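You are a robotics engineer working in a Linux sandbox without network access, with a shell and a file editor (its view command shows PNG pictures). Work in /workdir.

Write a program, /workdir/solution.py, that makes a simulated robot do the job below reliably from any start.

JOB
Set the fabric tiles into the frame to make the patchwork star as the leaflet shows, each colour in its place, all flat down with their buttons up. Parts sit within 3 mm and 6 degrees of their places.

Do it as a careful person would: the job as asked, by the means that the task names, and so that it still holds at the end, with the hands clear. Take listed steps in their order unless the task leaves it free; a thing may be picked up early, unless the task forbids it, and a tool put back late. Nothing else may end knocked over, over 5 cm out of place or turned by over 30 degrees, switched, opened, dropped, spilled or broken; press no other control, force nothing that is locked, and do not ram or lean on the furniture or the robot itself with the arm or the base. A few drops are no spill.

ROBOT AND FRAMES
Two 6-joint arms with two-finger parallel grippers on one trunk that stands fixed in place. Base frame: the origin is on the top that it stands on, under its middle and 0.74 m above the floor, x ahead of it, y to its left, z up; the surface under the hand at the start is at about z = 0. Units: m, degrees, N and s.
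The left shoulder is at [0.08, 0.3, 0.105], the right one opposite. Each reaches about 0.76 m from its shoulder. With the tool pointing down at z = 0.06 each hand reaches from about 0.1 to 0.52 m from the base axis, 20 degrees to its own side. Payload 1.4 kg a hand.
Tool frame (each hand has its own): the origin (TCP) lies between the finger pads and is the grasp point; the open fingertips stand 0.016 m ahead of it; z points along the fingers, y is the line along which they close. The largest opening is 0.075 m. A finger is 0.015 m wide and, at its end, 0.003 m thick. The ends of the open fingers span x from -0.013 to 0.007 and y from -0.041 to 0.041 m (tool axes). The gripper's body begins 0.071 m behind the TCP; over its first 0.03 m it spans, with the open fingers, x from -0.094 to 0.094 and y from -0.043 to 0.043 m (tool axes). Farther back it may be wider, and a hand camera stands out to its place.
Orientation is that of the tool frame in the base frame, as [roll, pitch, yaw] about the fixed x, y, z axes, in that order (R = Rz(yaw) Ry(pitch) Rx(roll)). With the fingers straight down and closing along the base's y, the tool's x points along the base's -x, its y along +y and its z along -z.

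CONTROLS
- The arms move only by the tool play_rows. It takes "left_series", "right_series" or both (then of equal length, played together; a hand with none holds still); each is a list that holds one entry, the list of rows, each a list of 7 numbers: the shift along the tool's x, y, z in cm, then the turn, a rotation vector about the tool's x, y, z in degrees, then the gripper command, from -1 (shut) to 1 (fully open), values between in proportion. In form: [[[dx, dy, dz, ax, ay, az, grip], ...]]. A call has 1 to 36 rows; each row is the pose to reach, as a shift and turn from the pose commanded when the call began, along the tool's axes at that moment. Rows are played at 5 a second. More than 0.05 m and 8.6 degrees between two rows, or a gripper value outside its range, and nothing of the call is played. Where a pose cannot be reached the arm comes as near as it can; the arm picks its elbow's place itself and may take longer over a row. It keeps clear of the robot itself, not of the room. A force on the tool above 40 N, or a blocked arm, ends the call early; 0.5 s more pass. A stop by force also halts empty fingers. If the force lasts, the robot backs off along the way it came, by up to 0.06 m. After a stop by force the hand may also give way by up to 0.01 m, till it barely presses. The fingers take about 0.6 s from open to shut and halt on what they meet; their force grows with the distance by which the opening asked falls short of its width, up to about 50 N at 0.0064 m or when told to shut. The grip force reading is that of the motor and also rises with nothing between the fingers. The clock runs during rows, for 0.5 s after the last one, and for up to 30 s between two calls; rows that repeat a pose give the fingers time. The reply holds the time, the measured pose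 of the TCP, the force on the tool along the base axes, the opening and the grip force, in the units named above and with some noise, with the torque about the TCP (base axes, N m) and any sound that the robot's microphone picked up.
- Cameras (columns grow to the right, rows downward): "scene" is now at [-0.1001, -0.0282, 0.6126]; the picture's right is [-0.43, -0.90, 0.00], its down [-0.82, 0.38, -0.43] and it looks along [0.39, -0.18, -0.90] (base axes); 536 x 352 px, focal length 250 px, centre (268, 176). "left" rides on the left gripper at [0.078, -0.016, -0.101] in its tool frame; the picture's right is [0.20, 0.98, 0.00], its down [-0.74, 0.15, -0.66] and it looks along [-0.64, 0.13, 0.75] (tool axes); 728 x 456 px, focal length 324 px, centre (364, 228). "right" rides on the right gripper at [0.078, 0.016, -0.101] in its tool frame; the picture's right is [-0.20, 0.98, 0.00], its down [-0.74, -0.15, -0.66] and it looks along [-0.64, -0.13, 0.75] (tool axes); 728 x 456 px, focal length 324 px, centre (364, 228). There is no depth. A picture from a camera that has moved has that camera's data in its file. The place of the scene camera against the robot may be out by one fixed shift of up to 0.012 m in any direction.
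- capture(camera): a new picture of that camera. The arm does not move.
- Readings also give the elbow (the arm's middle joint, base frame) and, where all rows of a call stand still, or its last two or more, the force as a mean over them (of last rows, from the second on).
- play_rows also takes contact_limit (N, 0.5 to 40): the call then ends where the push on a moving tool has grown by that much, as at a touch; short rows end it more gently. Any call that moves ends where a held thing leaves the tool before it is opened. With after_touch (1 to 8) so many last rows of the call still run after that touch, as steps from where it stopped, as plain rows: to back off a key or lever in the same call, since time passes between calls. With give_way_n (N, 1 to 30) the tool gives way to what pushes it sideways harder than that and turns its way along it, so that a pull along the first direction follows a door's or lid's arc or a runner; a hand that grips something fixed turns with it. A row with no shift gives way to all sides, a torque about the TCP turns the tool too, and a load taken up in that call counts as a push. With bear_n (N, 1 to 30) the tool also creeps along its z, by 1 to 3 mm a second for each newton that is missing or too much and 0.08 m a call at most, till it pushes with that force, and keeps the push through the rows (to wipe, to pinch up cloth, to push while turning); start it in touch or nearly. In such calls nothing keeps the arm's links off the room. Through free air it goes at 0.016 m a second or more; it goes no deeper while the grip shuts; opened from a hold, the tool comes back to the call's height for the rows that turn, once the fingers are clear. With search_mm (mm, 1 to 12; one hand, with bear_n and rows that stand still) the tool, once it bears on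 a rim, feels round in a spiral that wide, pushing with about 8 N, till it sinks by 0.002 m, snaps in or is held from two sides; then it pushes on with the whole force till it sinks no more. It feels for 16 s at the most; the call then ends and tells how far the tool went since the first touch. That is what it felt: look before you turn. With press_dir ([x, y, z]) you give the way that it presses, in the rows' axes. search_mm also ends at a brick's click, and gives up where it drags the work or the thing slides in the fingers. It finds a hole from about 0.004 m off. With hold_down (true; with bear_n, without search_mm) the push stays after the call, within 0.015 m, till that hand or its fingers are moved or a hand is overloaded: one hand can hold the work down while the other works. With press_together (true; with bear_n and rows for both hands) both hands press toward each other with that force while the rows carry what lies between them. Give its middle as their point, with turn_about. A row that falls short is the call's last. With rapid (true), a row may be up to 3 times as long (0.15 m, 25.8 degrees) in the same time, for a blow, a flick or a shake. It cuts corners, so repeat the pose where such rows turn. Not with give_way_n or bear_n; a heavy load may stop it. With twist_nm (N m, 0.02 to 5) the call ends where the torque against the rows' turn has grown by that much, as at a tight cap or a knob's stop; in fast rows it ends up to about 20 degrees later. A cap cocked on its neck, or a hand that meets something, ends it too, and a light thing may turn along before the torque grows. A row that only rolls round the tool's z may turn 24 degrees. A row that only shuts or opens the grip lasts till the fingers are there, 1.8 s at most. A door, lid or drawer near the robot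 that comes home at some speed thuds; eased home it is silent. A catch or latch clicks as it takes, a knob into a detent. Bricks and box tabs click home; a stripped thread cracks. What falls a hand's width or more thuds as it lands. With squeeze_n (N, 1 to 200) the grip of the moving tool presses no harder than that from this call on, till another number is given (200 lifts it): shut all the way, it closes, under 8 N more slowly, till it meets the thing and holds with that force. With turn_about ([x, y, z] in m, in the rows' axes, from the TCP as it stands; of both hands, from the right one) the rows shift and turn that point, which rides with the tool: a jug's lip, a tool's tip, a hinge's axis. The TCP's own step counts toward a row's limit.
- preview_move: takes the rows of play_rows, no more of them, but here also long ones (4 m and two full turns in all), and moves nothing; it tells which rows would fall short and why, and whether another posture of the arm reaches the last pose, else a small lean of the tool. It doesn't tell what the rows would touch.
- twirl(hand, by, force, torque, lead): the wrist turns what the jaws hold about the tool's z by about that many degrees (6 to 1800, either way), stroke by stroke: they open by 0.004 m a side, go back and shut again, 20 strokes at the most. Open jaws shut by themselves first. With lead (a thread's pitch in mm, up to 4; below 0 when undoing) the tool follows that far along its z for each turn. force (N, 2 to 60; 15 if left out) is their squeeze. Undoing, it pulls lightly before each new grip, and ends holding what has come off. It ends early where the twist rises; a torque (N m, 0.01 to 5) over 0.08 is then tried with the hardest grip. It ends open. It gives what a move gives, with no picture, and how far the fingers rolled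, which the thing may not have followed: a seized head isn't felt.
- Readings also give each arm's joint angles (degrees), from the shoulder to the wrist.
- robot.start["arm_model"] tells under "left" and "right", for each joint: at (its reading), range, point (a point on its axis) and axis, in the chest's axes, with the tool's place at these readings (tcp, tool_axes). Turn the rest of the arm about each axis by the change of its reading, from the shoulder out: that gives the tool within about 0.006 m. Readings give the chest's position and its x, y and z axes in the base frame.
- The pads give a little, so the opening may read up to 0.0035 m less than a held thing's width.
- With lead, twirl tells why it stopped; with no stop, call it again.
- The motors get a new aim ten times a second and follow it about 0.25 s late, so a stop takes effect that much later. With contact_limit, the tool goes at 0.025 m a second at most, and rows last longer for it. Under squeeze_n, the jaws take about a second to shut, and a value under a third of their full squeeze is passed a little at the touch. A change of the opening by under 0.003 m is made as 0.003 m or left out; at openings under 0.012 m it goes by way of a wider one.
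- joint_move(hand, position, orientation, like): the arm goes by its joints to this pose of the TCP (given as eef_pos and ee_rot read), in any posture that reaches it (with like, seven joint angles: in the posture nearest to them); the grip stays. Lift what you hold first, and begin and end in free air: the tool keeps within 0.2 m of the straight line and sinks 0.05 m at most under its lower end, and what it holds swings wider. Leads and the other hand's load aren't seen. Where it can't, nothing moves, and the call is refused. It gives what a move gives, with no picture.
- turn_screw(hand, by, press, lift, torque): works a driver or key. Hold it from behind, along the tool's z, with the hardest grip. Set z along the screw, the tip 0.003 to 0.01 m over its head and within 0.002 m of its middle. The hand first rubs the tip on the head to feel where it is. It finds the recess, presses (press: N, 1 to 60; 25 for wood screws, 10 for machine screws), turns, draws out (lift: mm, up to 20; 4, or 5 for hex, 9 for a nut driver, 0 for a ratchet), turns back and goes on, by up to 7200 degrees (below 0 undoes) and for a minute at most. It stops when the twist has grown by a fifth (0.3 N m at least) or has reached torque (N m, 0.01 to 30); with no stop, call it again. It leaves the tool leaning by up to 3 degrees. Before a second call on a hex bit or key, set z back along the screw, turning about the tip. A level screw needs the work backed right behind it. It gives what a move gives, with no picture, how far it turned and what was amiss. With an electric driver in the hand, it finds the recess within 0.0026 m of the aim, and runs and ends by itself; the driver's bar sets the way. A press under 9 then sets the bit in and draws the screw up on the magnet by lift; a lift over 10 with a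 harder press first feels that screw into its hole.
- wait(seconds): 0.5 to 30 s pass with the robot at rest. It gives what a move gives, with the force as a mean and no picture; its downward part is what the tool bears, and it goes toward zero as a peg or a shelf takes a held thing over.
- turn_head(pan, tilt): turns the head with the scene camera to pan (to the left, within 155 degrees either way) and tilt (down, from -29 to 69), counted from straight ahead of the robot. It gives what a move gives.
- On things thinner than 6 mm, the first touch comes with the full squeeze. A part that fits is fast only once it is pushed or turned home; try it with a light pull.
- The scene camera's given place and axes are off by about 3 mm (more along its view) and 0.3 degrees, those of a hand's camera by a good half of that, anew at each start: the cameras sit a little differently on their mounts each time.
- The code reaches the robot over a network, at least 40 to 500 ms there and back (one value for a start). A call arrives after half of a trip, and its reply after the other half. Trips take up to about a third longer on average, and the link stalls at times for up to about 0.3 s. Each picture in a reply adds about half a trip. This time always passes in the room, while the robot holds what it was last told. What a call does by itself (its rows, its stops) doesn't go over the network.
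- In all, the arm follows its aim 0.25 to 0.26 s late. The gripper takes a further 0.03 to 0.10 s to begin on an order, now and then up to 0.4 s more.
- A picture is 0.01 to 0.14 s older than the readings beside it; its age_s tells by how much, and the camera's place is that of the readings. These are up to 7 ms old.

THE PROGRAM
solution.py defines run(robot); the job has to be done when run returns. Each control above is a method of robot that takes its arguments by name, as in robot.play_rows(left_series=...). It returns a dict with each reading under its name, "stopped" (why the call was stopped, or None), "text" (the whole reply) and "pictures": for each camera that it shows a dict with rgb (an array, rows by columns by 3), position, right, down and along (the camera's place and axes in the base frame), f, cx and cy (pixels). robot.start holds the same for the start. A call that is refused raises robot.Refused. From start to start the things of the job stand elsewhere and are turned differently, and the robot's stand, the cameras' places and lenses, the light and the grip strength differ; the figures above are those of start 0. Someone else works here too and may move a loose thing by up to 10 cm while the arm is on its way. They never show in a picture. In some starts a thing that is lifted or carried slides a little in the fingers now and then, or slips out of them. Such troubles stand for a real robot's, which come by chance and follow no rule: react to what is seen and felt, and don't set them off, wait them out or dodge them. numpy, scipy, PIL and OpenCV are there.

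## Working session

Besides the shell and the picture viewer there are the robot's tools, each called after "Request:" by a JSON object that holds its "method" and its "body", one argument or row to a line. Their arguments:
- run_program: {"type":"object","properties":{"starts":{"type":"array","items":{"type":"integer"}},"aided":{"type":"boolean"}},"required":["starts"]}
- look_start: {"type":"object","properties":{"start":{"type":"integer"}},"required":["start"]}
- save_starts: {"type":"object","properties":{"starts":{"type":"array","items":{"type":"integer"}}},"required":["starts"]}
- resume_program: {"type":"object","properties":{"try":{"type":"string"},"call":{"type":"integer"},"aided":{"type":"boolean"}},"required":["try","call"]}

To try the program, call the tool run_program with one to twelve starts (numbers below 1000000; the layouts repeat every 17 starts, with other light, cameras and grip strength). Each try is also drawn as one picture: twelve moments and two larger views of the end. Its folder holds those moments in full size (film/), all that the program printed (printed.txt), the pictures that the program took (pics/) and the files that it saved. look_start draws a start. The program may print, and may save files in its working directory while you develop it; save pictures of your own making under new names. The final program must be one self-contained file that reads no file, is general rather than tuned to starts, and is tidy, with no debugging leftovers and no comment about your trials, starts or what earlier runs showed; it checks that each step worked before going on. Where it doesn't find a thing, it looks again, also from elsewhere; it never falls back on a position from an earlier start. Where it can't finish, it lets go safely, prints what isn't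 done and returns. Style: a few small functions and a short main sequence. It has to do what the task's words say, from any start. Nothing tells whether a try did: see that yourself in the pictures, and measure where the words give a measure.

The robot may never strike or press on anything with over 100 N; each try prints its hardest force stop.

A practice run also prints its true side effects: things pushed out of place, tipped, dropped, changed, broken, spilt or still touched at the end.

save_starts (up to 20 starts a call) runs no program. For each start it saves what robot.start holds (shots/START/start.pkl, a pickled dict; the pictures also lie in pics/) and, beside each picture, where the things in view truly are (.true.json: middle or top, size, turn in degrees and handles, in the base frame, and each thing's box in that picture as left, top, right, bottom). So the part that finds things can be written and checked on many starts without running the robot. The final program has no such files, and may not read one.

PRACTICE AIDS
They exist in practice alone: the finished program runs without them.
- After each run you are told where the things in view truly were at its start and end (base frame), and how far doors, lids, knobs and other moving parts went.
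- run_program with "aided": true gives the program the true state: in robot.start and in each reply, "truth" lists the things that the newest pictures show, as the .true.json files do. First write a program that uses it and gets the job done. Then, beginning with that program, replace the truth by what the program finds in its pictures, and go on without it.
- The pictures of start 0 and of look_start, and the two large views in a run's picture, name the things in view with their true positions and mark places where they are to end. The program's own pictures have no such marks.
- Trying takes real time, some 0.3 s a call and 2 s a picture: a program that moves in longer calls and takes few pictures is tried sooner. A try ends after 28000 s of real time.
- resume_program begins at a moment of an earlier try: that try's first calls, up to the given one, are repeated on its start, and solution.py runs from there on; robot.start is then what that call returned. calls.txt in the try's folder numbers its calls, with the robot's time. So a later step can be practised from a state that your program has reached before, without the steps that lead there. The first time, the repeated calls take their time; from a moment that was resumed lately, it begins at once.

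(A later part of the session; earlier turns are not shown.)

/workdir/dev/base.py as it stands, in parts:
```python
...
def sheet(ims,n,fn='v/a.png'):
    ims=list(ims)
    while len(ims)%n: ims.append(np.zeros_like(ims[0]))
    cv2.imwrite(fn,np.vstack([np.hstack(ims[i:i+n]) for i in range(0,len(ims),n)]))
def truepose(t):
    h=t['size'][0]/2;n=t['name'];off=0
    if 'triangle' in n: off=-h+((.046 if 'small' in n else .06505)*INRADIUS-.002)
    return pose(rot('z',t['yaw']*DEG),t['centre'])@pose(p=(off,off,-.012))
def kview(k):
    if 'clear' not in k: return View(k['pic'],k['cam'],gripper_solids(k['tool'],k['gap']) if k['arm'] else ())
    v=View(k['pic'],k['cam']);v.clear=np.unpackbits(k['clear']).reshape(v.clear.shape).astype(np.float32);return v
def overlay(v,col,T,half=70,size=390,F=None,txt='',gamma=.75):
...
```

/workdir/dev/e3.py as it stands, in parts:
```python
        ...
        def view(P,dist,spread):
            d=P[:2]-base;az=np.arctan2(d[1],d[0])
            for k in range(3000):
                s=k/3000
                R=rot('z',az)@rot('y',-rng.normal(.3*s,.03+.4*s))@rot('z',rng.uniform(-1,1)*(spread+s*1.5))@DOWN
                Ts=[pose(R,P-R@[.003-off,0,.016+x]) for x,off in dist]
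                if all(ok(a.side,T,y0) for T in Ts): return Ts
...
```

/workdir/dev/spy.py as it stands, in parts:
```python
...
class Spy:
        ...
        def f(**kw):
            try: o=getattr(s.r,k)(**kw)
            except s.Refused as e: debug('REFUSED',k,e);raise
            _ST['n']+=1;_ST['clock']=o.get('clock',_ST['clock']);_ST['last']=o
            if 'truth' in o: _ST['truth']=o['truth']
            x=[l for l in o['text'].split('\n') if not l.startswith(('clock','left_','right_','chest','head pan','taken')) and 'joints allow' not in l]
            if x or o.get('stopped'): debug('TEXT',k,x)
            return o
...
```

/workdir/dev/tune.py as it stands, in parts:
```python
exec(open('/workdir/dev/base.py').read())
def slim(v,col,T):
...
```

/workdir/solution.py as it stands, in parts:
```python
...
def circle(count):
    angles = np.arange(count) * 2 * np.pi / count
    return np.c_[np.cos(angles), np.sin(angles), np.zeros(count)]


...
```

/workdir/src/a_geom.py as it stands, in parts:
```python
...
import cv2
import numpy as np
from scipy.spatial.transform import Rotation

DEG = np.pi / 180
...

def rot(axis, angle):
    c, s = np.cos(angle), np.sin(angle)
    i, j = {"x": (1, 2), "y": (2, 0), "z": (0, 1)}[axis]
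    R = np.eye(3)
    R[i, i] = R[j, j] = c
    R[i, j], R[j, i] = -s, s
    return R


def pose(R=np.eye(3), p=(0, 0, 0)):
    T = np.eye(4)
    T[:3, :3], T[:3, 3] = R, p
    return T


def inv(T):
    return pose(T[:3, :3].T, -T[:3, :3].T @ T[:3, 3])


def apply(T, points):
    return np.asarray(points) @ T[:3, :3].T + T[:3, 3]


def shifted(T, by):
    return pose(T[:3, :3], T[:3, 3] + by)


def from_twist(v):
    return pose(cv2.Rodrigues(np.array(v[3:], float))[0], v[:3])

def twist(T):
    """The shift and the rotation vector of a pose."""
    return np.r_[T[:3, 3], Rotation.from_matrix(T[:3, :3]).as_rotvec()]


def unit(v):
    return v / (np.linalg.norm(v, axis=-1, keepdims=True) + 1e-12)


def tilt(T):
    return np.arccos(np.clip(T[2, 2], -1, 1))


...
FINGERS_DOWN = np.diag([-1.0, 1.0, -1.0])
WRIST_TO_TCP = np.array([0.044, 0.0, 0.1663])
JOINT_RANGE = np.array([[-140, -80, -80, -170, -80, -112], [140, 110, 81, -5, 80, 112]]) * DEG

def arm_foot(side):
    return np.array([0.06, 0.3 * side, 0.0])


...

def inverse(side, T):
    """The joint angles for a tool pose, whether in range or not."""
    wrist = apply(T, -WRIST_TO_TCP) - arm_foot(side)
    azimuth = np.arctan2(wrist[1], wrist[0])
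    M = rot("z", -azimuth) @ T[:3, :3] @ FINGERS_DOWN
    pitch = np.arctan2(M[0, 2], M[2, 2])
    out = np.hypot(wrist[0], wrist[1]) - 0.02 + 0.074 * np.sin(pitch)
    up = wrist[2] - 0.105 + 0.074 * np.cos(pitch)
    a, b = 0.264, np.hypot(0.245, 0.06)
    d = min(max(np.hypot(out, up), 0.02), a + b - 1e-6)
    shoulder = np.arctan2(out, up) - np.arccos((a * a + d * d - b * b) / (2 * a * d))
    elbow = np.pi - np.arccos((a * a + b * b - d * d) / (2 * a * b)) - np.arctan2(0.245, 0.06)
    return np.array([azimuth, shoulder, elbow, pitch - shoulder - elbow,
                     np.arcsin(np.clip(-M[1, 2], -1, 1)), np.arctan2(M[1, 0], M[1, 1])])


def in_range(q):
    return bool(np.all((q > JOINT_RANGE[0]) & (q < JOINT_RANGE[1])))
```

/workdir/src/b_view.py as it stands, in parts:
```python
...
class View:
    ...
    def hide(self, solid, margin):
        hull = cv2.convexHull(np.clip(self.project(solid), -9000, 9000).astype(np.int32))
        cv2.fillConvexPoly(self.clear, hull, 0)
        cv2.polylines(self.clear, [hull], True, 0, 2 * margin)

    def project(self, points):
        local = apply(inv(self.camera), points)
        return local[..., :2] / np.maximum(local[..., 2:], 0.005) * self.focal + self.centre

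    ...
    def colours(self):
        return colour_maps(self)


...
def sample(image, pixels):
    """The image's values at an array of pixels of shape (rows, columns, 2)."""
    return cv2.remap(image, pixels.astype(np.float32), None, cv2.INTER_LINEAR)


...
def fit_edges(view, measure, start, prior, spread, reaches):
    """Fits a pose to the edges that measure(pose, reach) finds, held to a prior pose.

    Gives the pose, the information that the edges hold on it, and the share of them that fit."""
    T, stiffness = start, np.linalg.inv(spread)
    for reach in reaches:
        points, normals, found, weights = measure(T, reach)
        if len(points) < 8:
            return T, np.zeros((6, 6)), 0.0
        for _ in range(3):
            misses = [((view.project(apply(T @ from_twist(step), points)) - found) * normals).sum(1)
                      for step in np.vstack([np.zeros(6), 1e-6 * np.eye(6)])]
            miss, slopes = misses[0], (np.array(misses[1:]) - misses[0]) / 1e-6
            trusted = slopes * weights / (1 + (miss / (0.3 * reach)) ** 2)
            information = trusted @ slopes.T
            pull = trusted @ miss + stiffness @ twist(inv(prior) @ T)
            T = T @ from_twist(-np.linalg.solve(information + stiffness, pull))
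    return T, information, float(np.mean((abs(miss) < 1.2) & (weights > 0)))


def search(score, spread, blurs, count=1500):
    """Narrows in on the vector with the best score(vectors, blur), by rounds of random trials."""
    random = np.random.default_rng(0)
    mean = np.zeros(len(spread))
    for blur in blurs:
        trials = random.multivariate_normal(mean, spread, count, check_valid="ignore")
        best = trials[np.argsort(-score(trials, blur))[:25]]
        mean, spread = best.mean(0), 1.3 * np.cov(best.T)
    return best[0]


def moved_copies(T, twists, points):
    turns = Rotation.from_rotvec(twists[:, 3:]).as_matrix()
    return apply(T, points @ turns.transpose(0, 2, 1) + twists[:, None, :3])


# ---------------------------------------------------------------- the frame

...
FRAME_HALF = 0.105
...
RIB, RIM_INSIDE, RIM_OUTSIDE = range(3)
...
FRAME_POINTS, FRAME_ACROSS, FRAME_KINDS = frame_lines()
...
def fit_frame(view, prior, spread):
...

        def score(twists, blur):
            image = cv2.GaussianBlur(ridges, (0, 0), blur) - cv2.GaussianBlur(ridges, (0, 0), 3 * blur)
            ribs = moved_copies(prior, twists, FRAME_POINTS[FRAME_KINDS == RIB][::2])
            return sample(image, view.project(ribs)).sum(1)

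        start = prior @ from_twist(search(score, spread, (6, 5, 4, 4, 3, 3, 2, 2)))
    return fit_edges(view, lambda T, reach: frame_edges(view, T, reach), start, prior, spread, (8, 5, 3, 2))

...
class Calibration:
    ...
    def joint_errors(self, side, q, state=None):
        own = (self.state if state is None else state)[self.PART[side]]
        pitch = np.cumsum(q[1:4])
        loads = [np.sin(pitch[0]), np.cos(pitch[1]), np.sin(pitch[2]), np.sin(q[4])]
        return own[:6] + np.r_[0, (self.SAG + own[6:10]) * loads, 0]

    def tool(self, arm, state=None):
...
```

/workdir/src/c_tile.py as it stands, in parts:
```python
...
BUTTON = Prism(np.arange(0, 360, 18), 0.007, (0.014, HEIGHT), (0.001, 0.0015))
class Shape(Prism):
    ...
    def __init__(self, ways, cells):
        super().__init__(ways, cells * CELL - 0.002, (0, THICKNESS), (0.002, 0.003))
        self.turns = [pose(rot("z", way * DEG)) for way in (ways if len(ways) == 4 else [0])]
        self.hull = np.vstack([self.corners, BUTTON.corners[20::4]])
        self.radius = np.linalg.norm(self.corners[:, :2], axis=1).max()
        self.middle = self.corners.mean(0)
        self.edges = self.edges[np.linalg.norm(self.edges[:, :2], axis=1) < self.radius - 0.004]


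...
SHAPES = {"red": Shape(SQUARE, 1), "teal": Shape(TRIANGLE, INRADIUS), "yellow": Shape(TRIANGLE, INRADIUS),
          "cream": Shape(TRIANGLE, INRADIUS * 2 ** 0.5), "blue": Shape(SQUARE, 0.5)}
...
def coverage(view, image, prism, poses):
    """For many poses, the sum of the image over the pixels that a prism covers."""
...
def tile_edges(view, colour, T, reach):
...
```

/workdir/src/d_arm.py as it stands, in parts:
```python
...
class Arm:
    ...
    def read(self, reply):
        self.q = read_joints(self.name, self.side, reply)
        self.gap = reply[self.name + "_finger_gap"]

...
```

View /workdir/v/a.png

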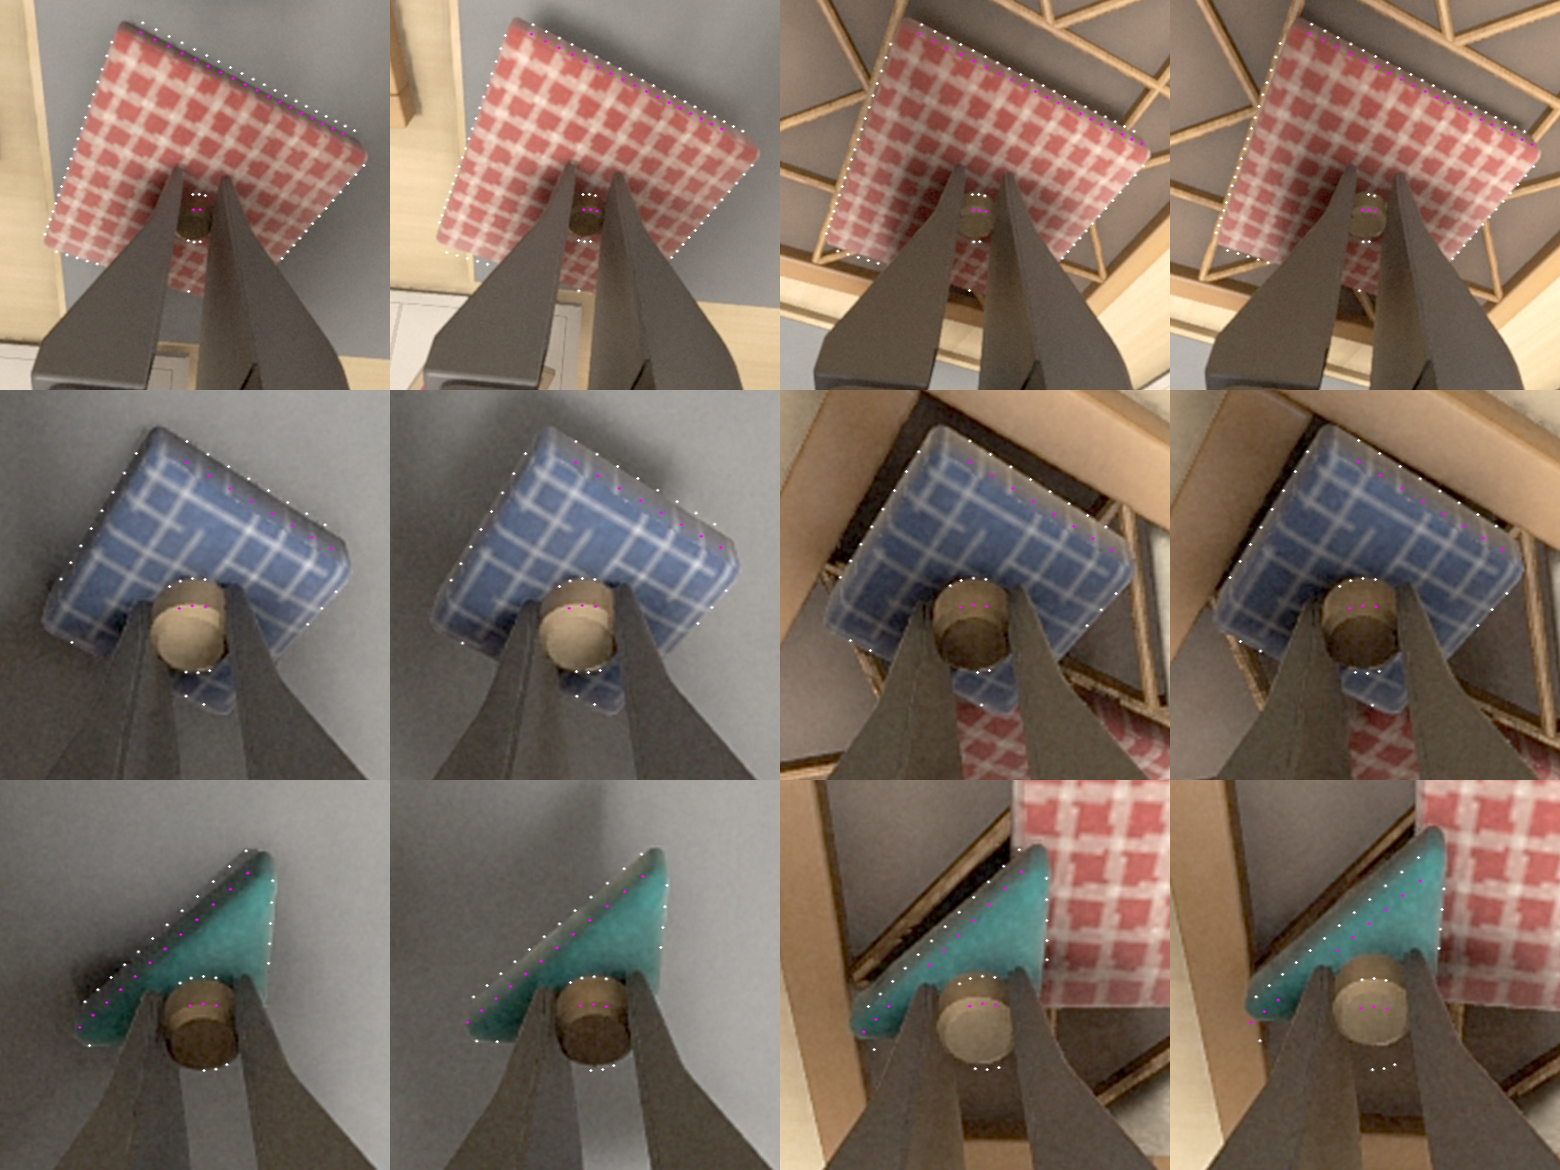

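```bash
cd /workdir
python3 - <<'E'
import pickle
s=pickle.load(open('/workdir/shots/0/start.pkl','rb'))
m=s['arm_model']['left'];print({k:(v if k!='joints' else [j['range'] for j in v]) for k,v in m.items()} if isinstance(m,dict) else m)
s=open('/workdir/src/a_geom.py').read()
a=s.index('def rot(');b=s.index('def twist(')
s=s[:a]+'''def rot(axis, angle):
    i, j = {"x": (1, 2), "y": (2, 0), "z": (0, 1)}[axis]
    R = np.zeros(np.shape(angle) + (3, 3))
    R[..., i, i] = R[..., j, j] = np.cos(angle)
    R[..., i, j], R[..., j, i], R[..., 3 - i - j, 3 - i - j] = -np.sin(angle), np.sin(angle), 1
    return R


def pose(R=np.eye(3), p=(0, 0, 0)):
    T = np.zeros((R[..., 0] + p).shape[:-1] + (4, 4))
    T[..., :3, :3], T[..., :3, 3], T[..., 3, 3] = R, p, 1
    return T


def apply(T, points):
    """The points as one pose, or each of many, carries them."""
    return np.asarray(points) @ T[..., :3, :3].swapaxes(-1, -2) + (T[:3, 3] if T.ndim == 2 else T[..., None, :3, 3])


def shifted(T, by):
    return pose(T[..., :3, :3], T[..., :3, 3] + by)


def from_twist(v):
    return pose(Rotation.from_rotvec(v[..., 3:]).as_matrix(), v[..., :3])


'''+s[b:]
s=s.replace("import numpy as np\n","import numpy as np\nfrom numpy.linalg import inv, norm\n").replace("np.clip(T[2, 2], -1, 1)","np.clip(T[..., 2, 2], -1, 1)")
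a=s.index('def inverse(')
s=s[:a]+'''def inverse(side, T):
    """The joint angles for one tool pose or many, whether in range or not."""
    x, y, z = np.moveaxis(T[..., :3, 3] - T[..., :3, :3] @ WRIST_TO_TCP - arm_foot(side), -1, 0)
    M = rot("z", -np.arctan2(y, x)) @ T[..., :3, :3] @ FINGERS_DOWN
    pitch = np.arctan2(M[..., 0, 2], M[..., 2, 2])
    out, up = np.hypot(x, y) - 0.02 + 0.074 * np.sin(pitch), z - 0.105 + 0.074 * np.cos(pitch)
    a, b = 0.264, np.hypot(0.245, 0.06)
    d = np.clip(np.hypot(out, up), 0.02, a + b - 1e-6)
    shoulder = np.arctan2(out, up) - np.arccos((a * a + d * d - b * b) / (2 * a * d))
    elbow = np.pi - np.arccos((a * a + b * b - d * d) / (2 * a * b)) - np.arctan2(0.245, 0.06)
    return np.stack([np.arctan2(y, x), shoulder, elbow, pitch - shoulder - elbow,
                     np.arcsin(np.clip(-M[..., 1, 2], -1, 1)), np.arctan2(M[..., 1, 0], M[..., 1, 1])], -1)


def in_range(q):
    return ((q > JOINT_RANGE[0] + JOINT_MARGIN) & (q < JOINT_RANGE[1] - JOINT_MARGIN)).all(-1)


'''
open('/workdir/src/a_geom.py','w').write(s)
E
grep -n "range\|LIM\|lim" dev/kin.py | head; sed -i 's/np\.linalg\.norm/norm/g; s/np\.linalg\.inv/inv/g' src/*.py
```

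```text
{'at': [0.59, 25.28, 0.0, 76.22, 79.35, 89.45, 0.89], 'range': [[-148.0, 173.0], [-88.0, 118.0], [0.0, 0.0], [2.0, 175.0], [-88.0, 88.0], [2.0, 178.0], [-118.0, 118.0]], 'point': [[0.06, 0.3, -0.0409], [0.08, 0.2998, 0.0], [0.08, 0.2998, 0.0], [0.1927, 0.2986, 0.2387], [0.4448, 0.296, 0.2487], [0.4832, 0.2956, 0.1741], [0.4431, 0.2957, 0.1394]], 'axis': [[0.0, 0.0, -1.0], [0.0104, 0.9999, 0.0], [0.0, 0.0, 0.0], [0.0104, 0.9999, 0.0], [0.0104, 0.9999, 0.0], [0.9998, -0.0104, -0.0149], [0.015, 0.0095, 0.9998]], 'slides': [False, False, False, False, False, False, False], 'tcp': [0.3972, 0.2942, 0.0091], 'tool_axes': [[-0.9999, -0.0051, 0.015], [-0.0052, 0.9999, -0.0094], [-0.015, -0.0095, -0.9998]]}
77:        for i in range(0, len(poses), 36):
94:            P = [self.cmd] + [fk(self.side, q0 + (q1 - q0) * (k + 1) / n) for k in range(n)]
```

```bash
cd /workdir && python3 - <<'E'
s=open('/workdir/src/a_geom.py').read()
s=s.replace("JOINT_RANGE = np.array([[-140, -80, -80, -170, -80, -112], [140, 110, 81, -5, 80, 112]]) * DEG",
"JOINT_RANGE = np.array([[-145, -85, -68, -176, -86, -117], [145, 115, 84.5, -2.5, 86, 117]]) * DEG\nJOINT_MARGIN = np.array([3, 3, 3, 2.5, 3, 7]) * DEG")
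open('/workdir/src/a_geom.py','w').write(s)

s=open('/workdir/src/b_view.py').read()
a=s.index('def search(');b=s.index('# ---------------------------------------------------------------- the frame')
s=s[:a]+'''def search(score, trials, spread, rounds=12):
    """Breeds the vector with the best score(vectors, step) from first trials, in ever smaller steps."""
    random = np.random.default_rng(0)
    for step in 0.78 ** np.arange(rounds):
        best = trials[np.argsort(-score(trials, step))[:int(8 + 40 * step)]]
        changes = random.multivariate_normal(0 * trials[0], spread, 240, check_valid="ignore")
        trials = np.vstack([best, random.choice(best, len(changes)) + step * changes])
    return best[0]


'''+s[b:]
s=s.replace('''        def score(twists, blur):
            image = cv2.GaussianBlur(ridges, (0, 0), blur) - cv2.GaussianBlur(ridges, (0, 0), 3 * blur)
            ribs = moved_copies(prior, twists, FRAME_POINTS[FRAME_KINDS == RIB][::2])
            return sample(image, view.project(ribs)).sum(1)

        start = prior @ from_twist(search(score, spread, (6, 5, 4, 4, 3, 3, 2, 2)))
''','''        def score(twists, step):
            blur = 1.5 + 4.5 * step
            image = cv2.GaussianBlur(ridges, (0, 0), blur) - cv2.GaussianBlur(ridges, (0, 0), 3 * blur)
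            ribs = apply(prior @ from_twist(twists), FRAME_POINTS[FRAME_KINDS == RIB][::2])
            return sample(image, view.project(ribs)).sum(1)

        trials = np.random.default_rng(1).multivariate_normal(np.zeros(6), spread, 5000, check_valid="ignore")
        start = prior @ from_twist(search(score, trials, 0.5 ** 2 * spread))
''')
s=s.replace('''        pitch = np.cumsum(q[1:4])
        loads = [np.sin(pitch[0]), np.cos(pitch[1]), np.sin(pitch[2]), np.sin(q[4])]
        return own[:6] + np.r_[0, (self.SAG + own[6:10]) * loads, 0]
''','''        angles = q.copy()
        angles[..., 1:4] = np.cumsum(q[..., 1:4], -1) + [0, np.pi / 2, 0]
        return own[:6] + np.r_[0, self.SAG + own[6:10], 0] * np.sin(angles)
''')
s=s.replace('''        hull = cv2.convexHull(np.clip(self.project(solid), -9000, 9000).astype(np.int32))
        cv2.fillConvexPoly(self.clear, hull, 0)
        cv2.polylines(self.clear, [hull], True, 0, 2 * margin)
''','''        if apply(inv(self.camera), solid)[:, 2].max() > 0.02:
            hull = cv2.convexHull(np.clip(self.project(solid), -9000, 9000).round().astype(np.int32))
            cv2.fillConvexPoly(self.clear, hull, 0)
            cv2.polylines(self.clear, [hull], True, 0, 2 * margin + 1)
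''')
open('/workdir/src/b_view.py','w').write(s)

s=open('/workdir/src/c_tile.py').read()
s=s.replace('''        self.edges = self.edges[''','''        self.sides_down = np.array([rot("y", angle * DEG) @ rot("z", -way * DEG) for way in ways for angle in (85, 112)])
        self.edges = self.edges[''')
s+='''def tile_evidence(view, colour):
    """A function that tells, for many poses, how well a tile there would explain the view's colours."""
    body, wood = (cv2.GaussianBlur((2 * view.colours[name] - 1) * view.clear, (0, 0), 2.5) for name in (colour, "wood"))
    button = 0.5 * wood - body
    return lambda poses: coverage(view, body + 0.15 * view.clear, SHAPES[colour], poses) + coverage(view, button, BUTTON, poses)


class Tile:
    """A tile as fitted to a view: its pose, how uncertain that is, and the share of its edges that fit."""

    def __init__(self, view, colour, prior, spread):
        evidence = tile_evidence(view, colour)
        stiffness = inv(spread + np.diag([0.004, 0.004, 0, 0, 0, 5 * DEG]) ** 2)

        def score(twists, step):
            return evidence(prior @ from_twist(twists)) - 12 * (twists @ stiffness * twists).sum(1)

        start = prior @ from_twist(search(score, np.zeros((1, 6)), inv(stiffness + LEVEL), 8))
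        self.pose, information, self.share = fit_edges(
            view, lambda T, reach: tile_edges(view, colour, T, reach), start, prior, spread, (6, 4, 3, 3))
        self.colour, self.shape, self.spread = colour, SHAPES[colour], inv(0.3 * information + inv(spread))
        self.evidence = evidence(self.pose[None])[0]


LEVEL = np.diag([0, 0, 1 / 0.001, 1 / (6 * DEG), 1 / (6 * DEG), 0]) ** 2


def find_tile(view, colour, point, ground):
    """The tile near a point, however it lies: upright, on a side or upside down."""
    shape, evidence, found = SHAPES[colour], tile_evidence(view, colour), []
    for rests, handicap in ((np.eye(3)[None], 1.0), (shape.sides_down, 0.93), (rot("y", [np.pi]), 0.9)):
        def poses(vectors):
            turns = Rotation.from_rotvec(vectors[:, 2:5] * [1, 1, 0]).as_matrix()
            turns = turns @ rot("z", vectors[:, 4]) @ rests[vectors[:, 5].round().astype(int)]
            places = point + vectors[:, :3] - turns @ shape.middle
            places[:, 2] = ground - (turns[:, 2] @ shape.hull.T).min(1)
            return pose(turns, places)

        def score(vectors, step):
            return evidence(poses(vectors)) * (1 - 0.12 * norm(vectors[:, 2:4], axis=1))

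        trials = np.array([(x, y, 0, 0, yaw * DEG, k) for x in (-0.006, 0, 0.006) for y in (-0.006, 0, 0.006)
                           for yaw in range(0, 360, 15) for k in range(len(rests))])
        best = poses(search(score, trials, np.diag([0.007, 0.007, 0.2, 0.2, 0.15, 0]) ** 2)[None])[0]
        tile = Tile(view, colour, best, np.diag([0.005] * 3 + [8 * DEG] * 3) ** 2)
        found.append((handicap * tile.evidence * (1 + 0.5 * tile.share), tile))
        global _F; _F = found
        if tile.share > 0.75 and tilt(tile.pose) < 20 * DEG:
            break
    return max(found, key=lambda entry: entry[0])[1]


# ---------------------------------------------------------------- seeing the table

GRID_STEP = 0.003
GRID = np.moveaxis(np.mgrid[0.04:0.62:GRID_STEP, -0.8:0.8:GRID_STEP, 0.017:0.018], 0, -1)[:, :, 0]


def from_above(view, *names):
    """How likely each point of the table's grid is seen to show one of these surfaces."""
    return sample(sum(view.colours[name] for name in names) * view.clear, view.project(GRID))


def tile_spots(view, colour):
    """The places where a tile of this colour seems to lie, each with how much it does so."""
    size, seen = SHAPES[colour].planes[0, 3] / GRID_STEP, from_above(view, colour)
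    blobs = cv2.GaussianBlur(seen, (0, 0), 0.6 * size) - cv2.GaussianBlur(seen, (0, 0), 2.5 * size)
    tops = (blobs > 0.25) & (blobs == cv2.dilate(blobs, np.ones((2 * int(size) + 3,) * 2)))
    return list(zip(blobs[tops], GRID[tops]))


def spot_frame(view):
    """The frame's x, y and turn, from its wooden rim round the dark floor; None if it isn't in view."""
    inside, wood = from_above(view, "floor", *SHAPES), from_above(view, "wood")
    square = np.moveaxis(np.mgrid[-50:51, -50:51], 0, -1) * GRID_STEP
    found = []
    for yaw in np.arange(-45, 45, 2) * DEG:
        reach = abs(square @ rot("z", yaw)[:2, :2]).max(-1)
        bands = (reach > 0.07) & (reach < 0.09), (reach > 0.092) & (reach < FRAME_HALF)
        match = np.prod([cv2.filter2D(image, -1, band / band.sum()) for image, band in zip((inside, wood), bands)], 0)
        found.append((match.max(), *GRID.reshape(-1, 3)[match.argmax(), :2], yaw))
    global _M; _M = max(found)[0]
    return max(found)[1:] if max(found)[0] > 0.3 else None


'''
open('/workdir/src/c_tile.py','w').write(s)
E
cat > /tmp/d.py <<'E'
exec(open('/workdir/dev/base.py').read())
D=[d for d in pickle.load(open('dev/D.pkl','rb')) if d['kind']=='scene'];ims=[]
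BGR=dict(red=(0,0,255),teal=(255,255,0),yellow=(0,255,255),cream=(255,0,255),blue=(255,0,0))
for i,d in enumerate(D):
    v=kview(d);t=time.time();f=spot_frame(v);c=d['frame']
    if i%5<2: print(d['s'],'%.2f'%_M,f and np.r_[(np.array(f[:2])-c['centre'][:2])*1000,(f[2]/DEG-c['yaw']+45)%90-45].round(1),'%.1fs'%(time.time()-t))
    if i%5==0:
        im=cv2.resize(d['pic']['rgb'][...,::-1],None,fx=1.45,fy=1.45)
        for col in SHAPES:
            for sc,p in tile_spots(v,col):
                u=(v.project(p)*1.45).astype(int);cv2.circle(im,tuple(u),13,BGR[col],1);cv2.putText(im,'%d'%(sc*100),tuple(u+[12,-6]),0,.4,BGR[col])
        ims.append(im)
sheet(ims,2)
E
python3 /tmp/d.py
```

```text
3 0.63 [-4. -0.  1.] 0.6s
3 0.64 [-4.  3.  1.] 0.6s
7 0.55 [  1. -11.   3.] 0.6s
7 0.55 [ 1. -8.  3.] 0.6s
8 0.61 [-8.  7. -2.] 0.6s
8 0.65 [-8.  4.  2.] 0.6s
14 0.69 [-4. -3.  1.] 0.6s
14 0.68 [-7. -3.  1.] 0.6s
21 0.72 [0. 8. 0.] 0.6s
21 0.72 [0. 8. 0.] 0.6s
29 0.75 [ 3. 13.  0.] 0.6s
29 0.75 [-3. 10.  0.] 0.6s
```

View /workdir/v/a.png

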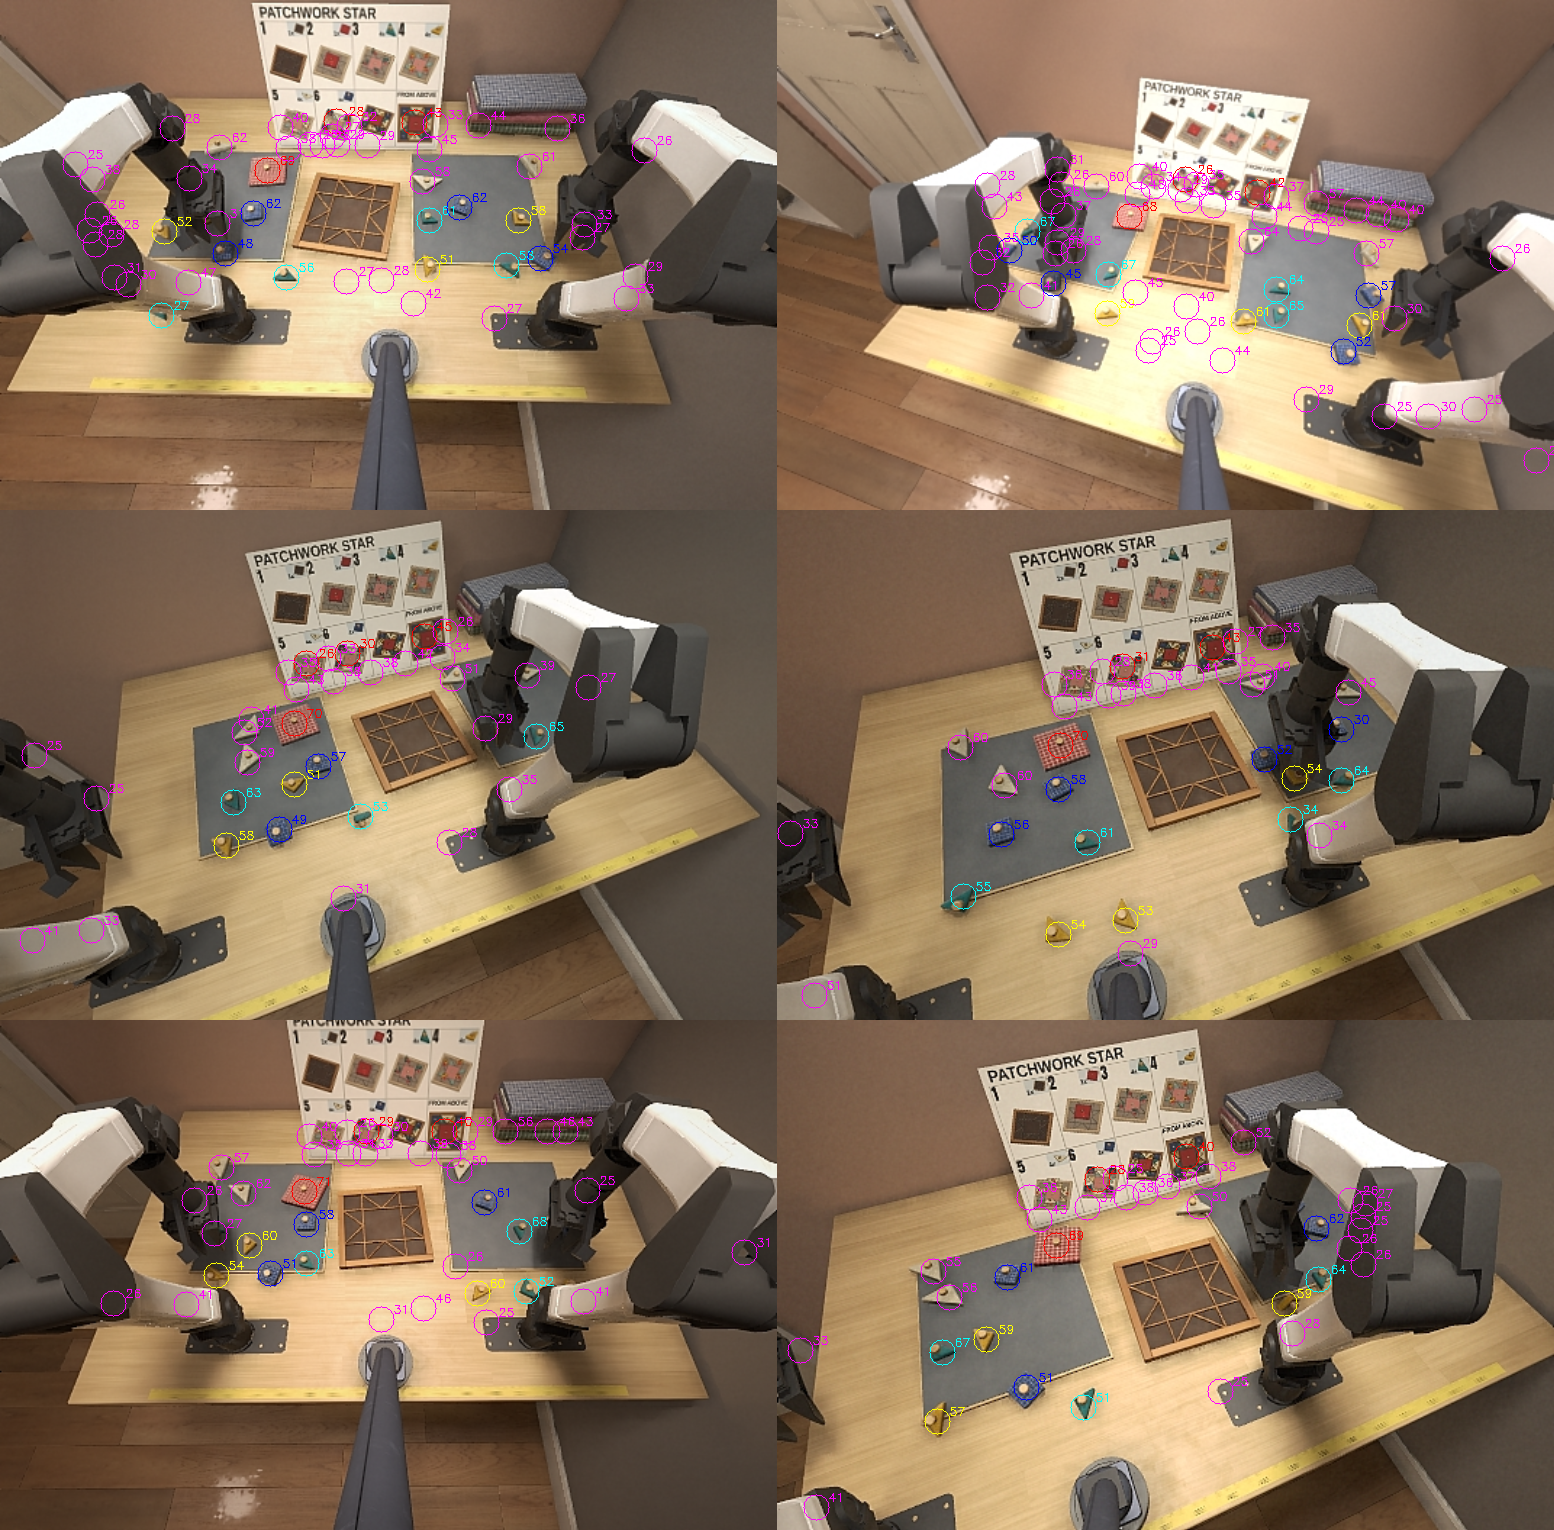

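```bash
cd /workdir && cat > /tmp/e.py <<'E'
exec(open('/workdir/dev/base.py').read())
S=pickle.load(open('dev/S.pkl','rb'));ims=[];t0=time.time();R=[]
for i,d in enumerate(S):
    v=kview(d);col=d['col'];t=d['target'];sp=tile_spots(v,col)
    sp=[s for s in sp if norm((s[1]-t['centre'])[:2])<.05]
    if not sp: print(i,col,'no spot');continue
    sc,p=max(sp,key=lambda s:s[0]);T=find_tile(v,col,p,.005)
    sym=90 if col in('red','blue') else 360;ey=(np.arctan2(T.pose[1,0],T.pose[0,0])/DEG-t['yaw']+sym/2)%sym-sym/2;et=tilt(T.pose)/DEG-t['tilt']
    R.append((sc,T.share,abs(ey),abs(et),(T.pose[2,3]-truepose(t)[2,3])*1000))
    bad=abs(ey)>5 or abs(et)>7 or T.share<.62
    if bad or t['tilt']>30:
        print(i,col,'sc %.2f share %.2f yaw %.0f tilt %.0f true %d'%(sc,T.share,ey,tilt(T.pose)/DEG,t['tilt']),[(int(f[0]),round(f[1].share,2)) for f in _F]);ims.append(overlay(v,col,T.pose,140 if col=='red' else 70,310,txt='%d %.2f'%(i,T.share)))
print((time.time()-t0)/len(S));print(np.percentile(R,[0,5,50,95,100],0).T)
sheet(ims[:15],5)
E
python3 /tmp/e.py
```

```text
0 teal sc 0.44 share 0.48 yaw 116 tilt 70 true 0 [(1610, 0.48), (1200, 0.57), (877, 0.62)]
1 teal sc 0.48 share 0.48 yaw -88 tilt 110 true 0 [(2427, 0.47), (2044, 0.45), (2844, 0.48)]
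6 cream sc 0.53 share 0.57 yaw -25 tilt 52 true 23 [(3526, 0.57), (3126, 0.46), (2699, 0.61)]
15 yellow sc 0.51 share 0.56 yaw 140 tilt 72 true 0 [(2090, 0.75), (2563, 0.56), (1120, 0.38)]
17 yellow no spot
28 yellow sc 0.48 share 0.80 yaw -3 tilt 12 true 0 [(1562, 0.8)]
29 yellow sc 0.46 share 0.65 yaw 4 tilt 8 true 0 [(2434, 0.65), (2117, 0.41), (1903, 0.72)]
30 cream sc 0.55 share 0.66 yaw -12 tilt 37 true 19 [(4371, 0.66), (3869, 0.69), (3677, 0.81)]
40 cream sc 0.56 share 0.64 yaw -22 tilt 45 true 18 [(4893, 0.64), (4204, 0.57), (3745, 0.64)]
41 cream sc 0.57 share 0.59 yaw -12 tilt 32 true 18 [(6930, 0.59), (6268, 0.62), (5956, 0.65)]
52 yellow sc 0.46 share 0.74 yaw 65 tilt 123 true 0 [(1437, 0.77), (1971, 0.74), (1485, 0.46)]
53 yellow sc 0.55 share 0.47 yaw -91 tilt 122 true 0 [(2727, 0.52), (3112, 0.47), (2814, 0.44)]
56 teal sc 0.53 share 0.37 yaw 137 tilt 78 true 0 [(1210, 0.51), (1289, 0.37), (949, 0.28)]
82 teal sc 0.47 share 0.73 yaw 61 tilt 109 true 109 [(1228, 0.54), (1620, 0.71), (1671, 0.73)]
83 teal sc 0.51 share 0.65 yaw -154 tilt 111 true 109 [(2225, 0.5), (3075, 0.65), (3017, 0.77)]
88 yellow sc 0.51 share 0.62 yaw 137 tilt 77 true 0 [(1495, 0.42), (1673, 0.62), (983, 0.39)]
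89 yellow sc 0.51 share 0.43 yaw 1 tilt 24 true 0 [(2216, 0.43), (2184, 0.45), (1292, 0.6)]
93 cream no spot
94 teal sc 0.55 share 0.60 yaw 143 tilt 74 true 0 [(1796, 0.71), (1927, 0.6), (958, 0.19)]
95 teal sc 0.56 share 0.83 yaw 97 tilt 143 true 0 [(2339, 0.62), (2051, 0.33), (2567, 0.83)]
96 teal sc 0.45 share 0.58 yaw 135 tilt 68 true 0 [(2144, 0.58), (1601, 0.5), (1302, 0.31)]
97 teal sc 0.44 share 0.46 yaw 4 tilt 106 true 0 [(2294, 0.33), (2370, 0.67), (3154, 0.46)]
98 yellow sc 0.43 share 0.60 yaw 129 tilt 49 true 0 [(1611, 0.6), (1371, 0.45), (1521, 0.73)]
110 teal sc 0.56 share 0.56 yaw -11 tilt 59 true 36 [(1927, 0.56), (1710, 0.28), (1506, 0.45)]
111 teal sc 0.57 share 0.56 yaw 114 tilt 85 true 36 [(2914, 0.41), (3310, 0.56), (2368, 0.34)]
116 yellow sc 0.58 share 0.77 yaw 10 tilt 41 true 0 [(2430, 0.77), (2385, 0.5), (2149, 0.62)]
117 yellow sc 0.55 share 0.42 yaw -100 tilt 64 true 0 [(3391, 0.42), (2862, 0.54), (2779, 0.47)]
132 yellow sc 0.55 share 0.34 yaw -134 tilt 53 true 0 [(2653, 0.34), (2223, 0.33), (2442, 0.36)]
133 yellow sc 0.54 share 0.43 yaw -56 tilt 121 true 0 [(3232, 0.16), (3706, 0.43), (3329, 0.27)]
142 yellow sc 0.50 share 0.78 yaw 137 tilt 20 true 0 [(1438, 0.78), (952, 0.38), (1214, 0.79)]
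146 cream sc 0.56 share 0.70 yaw -98 tilt 44 true 0 [(3556, 0.7), (3271, 0.56), (2454, 0.21)]
150 yellow sc 0.52 share 0.55 yaw 1 tilt 59 true 26 [(2438, 0.55), (2359, 0.71), (1660, 0.4)]
151 yellow sc 0.52 share 0.69 yaw 146 tilt 86 true 26 [(3504, 0.5), (3579, 0.69), (1949, 0.31)]
152 yellow sc 0.54 share 0.57 yaw 9 tilt 22 true 0 [(1983, 0.57), (1780, 0.5), (1861, 0.41)]
153 yellow sc 0.52 share 0.48 yaw 2 tilt 32 true 0 [(3205, 0.48), (3119, 0.41), (3131, 0.67)]
164 yellow sc 0.50 share 0.64 yaw -152 tilt 118 true 0 [(1473, 0.56), (1853, 0.64), (1452, 0.52)]
165 yellow sc 0.49 share 0.57 yaw -155 tilt 114 true 0 [(2671, 0.39), (3515, 0.57), (1997, 0.35)]
170 yellow sc 0.52 share 0.67 yaw -0 tilt 21 true 0 [(1220, 0.67), (969, 0.56), (956, 0.52)]
179 cream sc 0.47 share 0.61 yaw -14 tilt 25 true 0 [(4595, 0.61), (4353, 0.57), (4393, 0.56)]
180 teal sc 0.50 share 0.51 yaw -55 tilt 113 true 0 [(1591, 0.52), (1766, 0.51), (1478, 0.37)]
181 teal sc 0.52 share 0.29 yaw 135 tilt 63 true 0 [(2634, 0.29), (2233, 0.36), (2272, 0.18)]
184 cream sc 0.44 share 0.69 yaw 1 tilt 32 true 8 [(4057, 0.69), (3792, 0.56), (3567, 0.84)]
185 cream sc 0.44 share 0.75 yaw -0 tilt 29 true 8 [(6002, 0.75), (5278, 0.54), (5596, 0.84)]
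188 yellow sc 0.59 share 0.61 yaw -177 tilt 92 true 90 [(1484, 0.2), (2033, 0.61), (1943, 0.23)]
189 yellow sc 0.62 share 0.51 yaw -125 tilt 134 true 90 [(2286, 0.28), (3401, 0.57), (3594, 0.51)]
190 cream sc 0.57 share 0.64 yaw -110 tilt 37 true 0 [(3176, 0.64), (2621, 0.4), (2255, 0.5)]
191 cream sc 0.53 share 0.36 yaw 178 tilt 57 true 0 [(3318, 0.54), (3340, 0.36), (2987, 0.33)]
199 yellow sc 0.55 share 0.47 yaw 127 tilt 108 true 0 [(2922, 0.39), (3557, 0.47), (3115, 0.4)]
0.22351858973503114
[[  0.38   0.43   0.52   0.6    0.65]
 [  0.29   0.48   0.83   0.97   1.  ]
 [  0.01   0.1    1.25 136.62 178.44]
 [  0.09   0.55   2.55  82.02 142.78]
 [ -9.23  -5.99  -1.95  28.04  48.69]]
```

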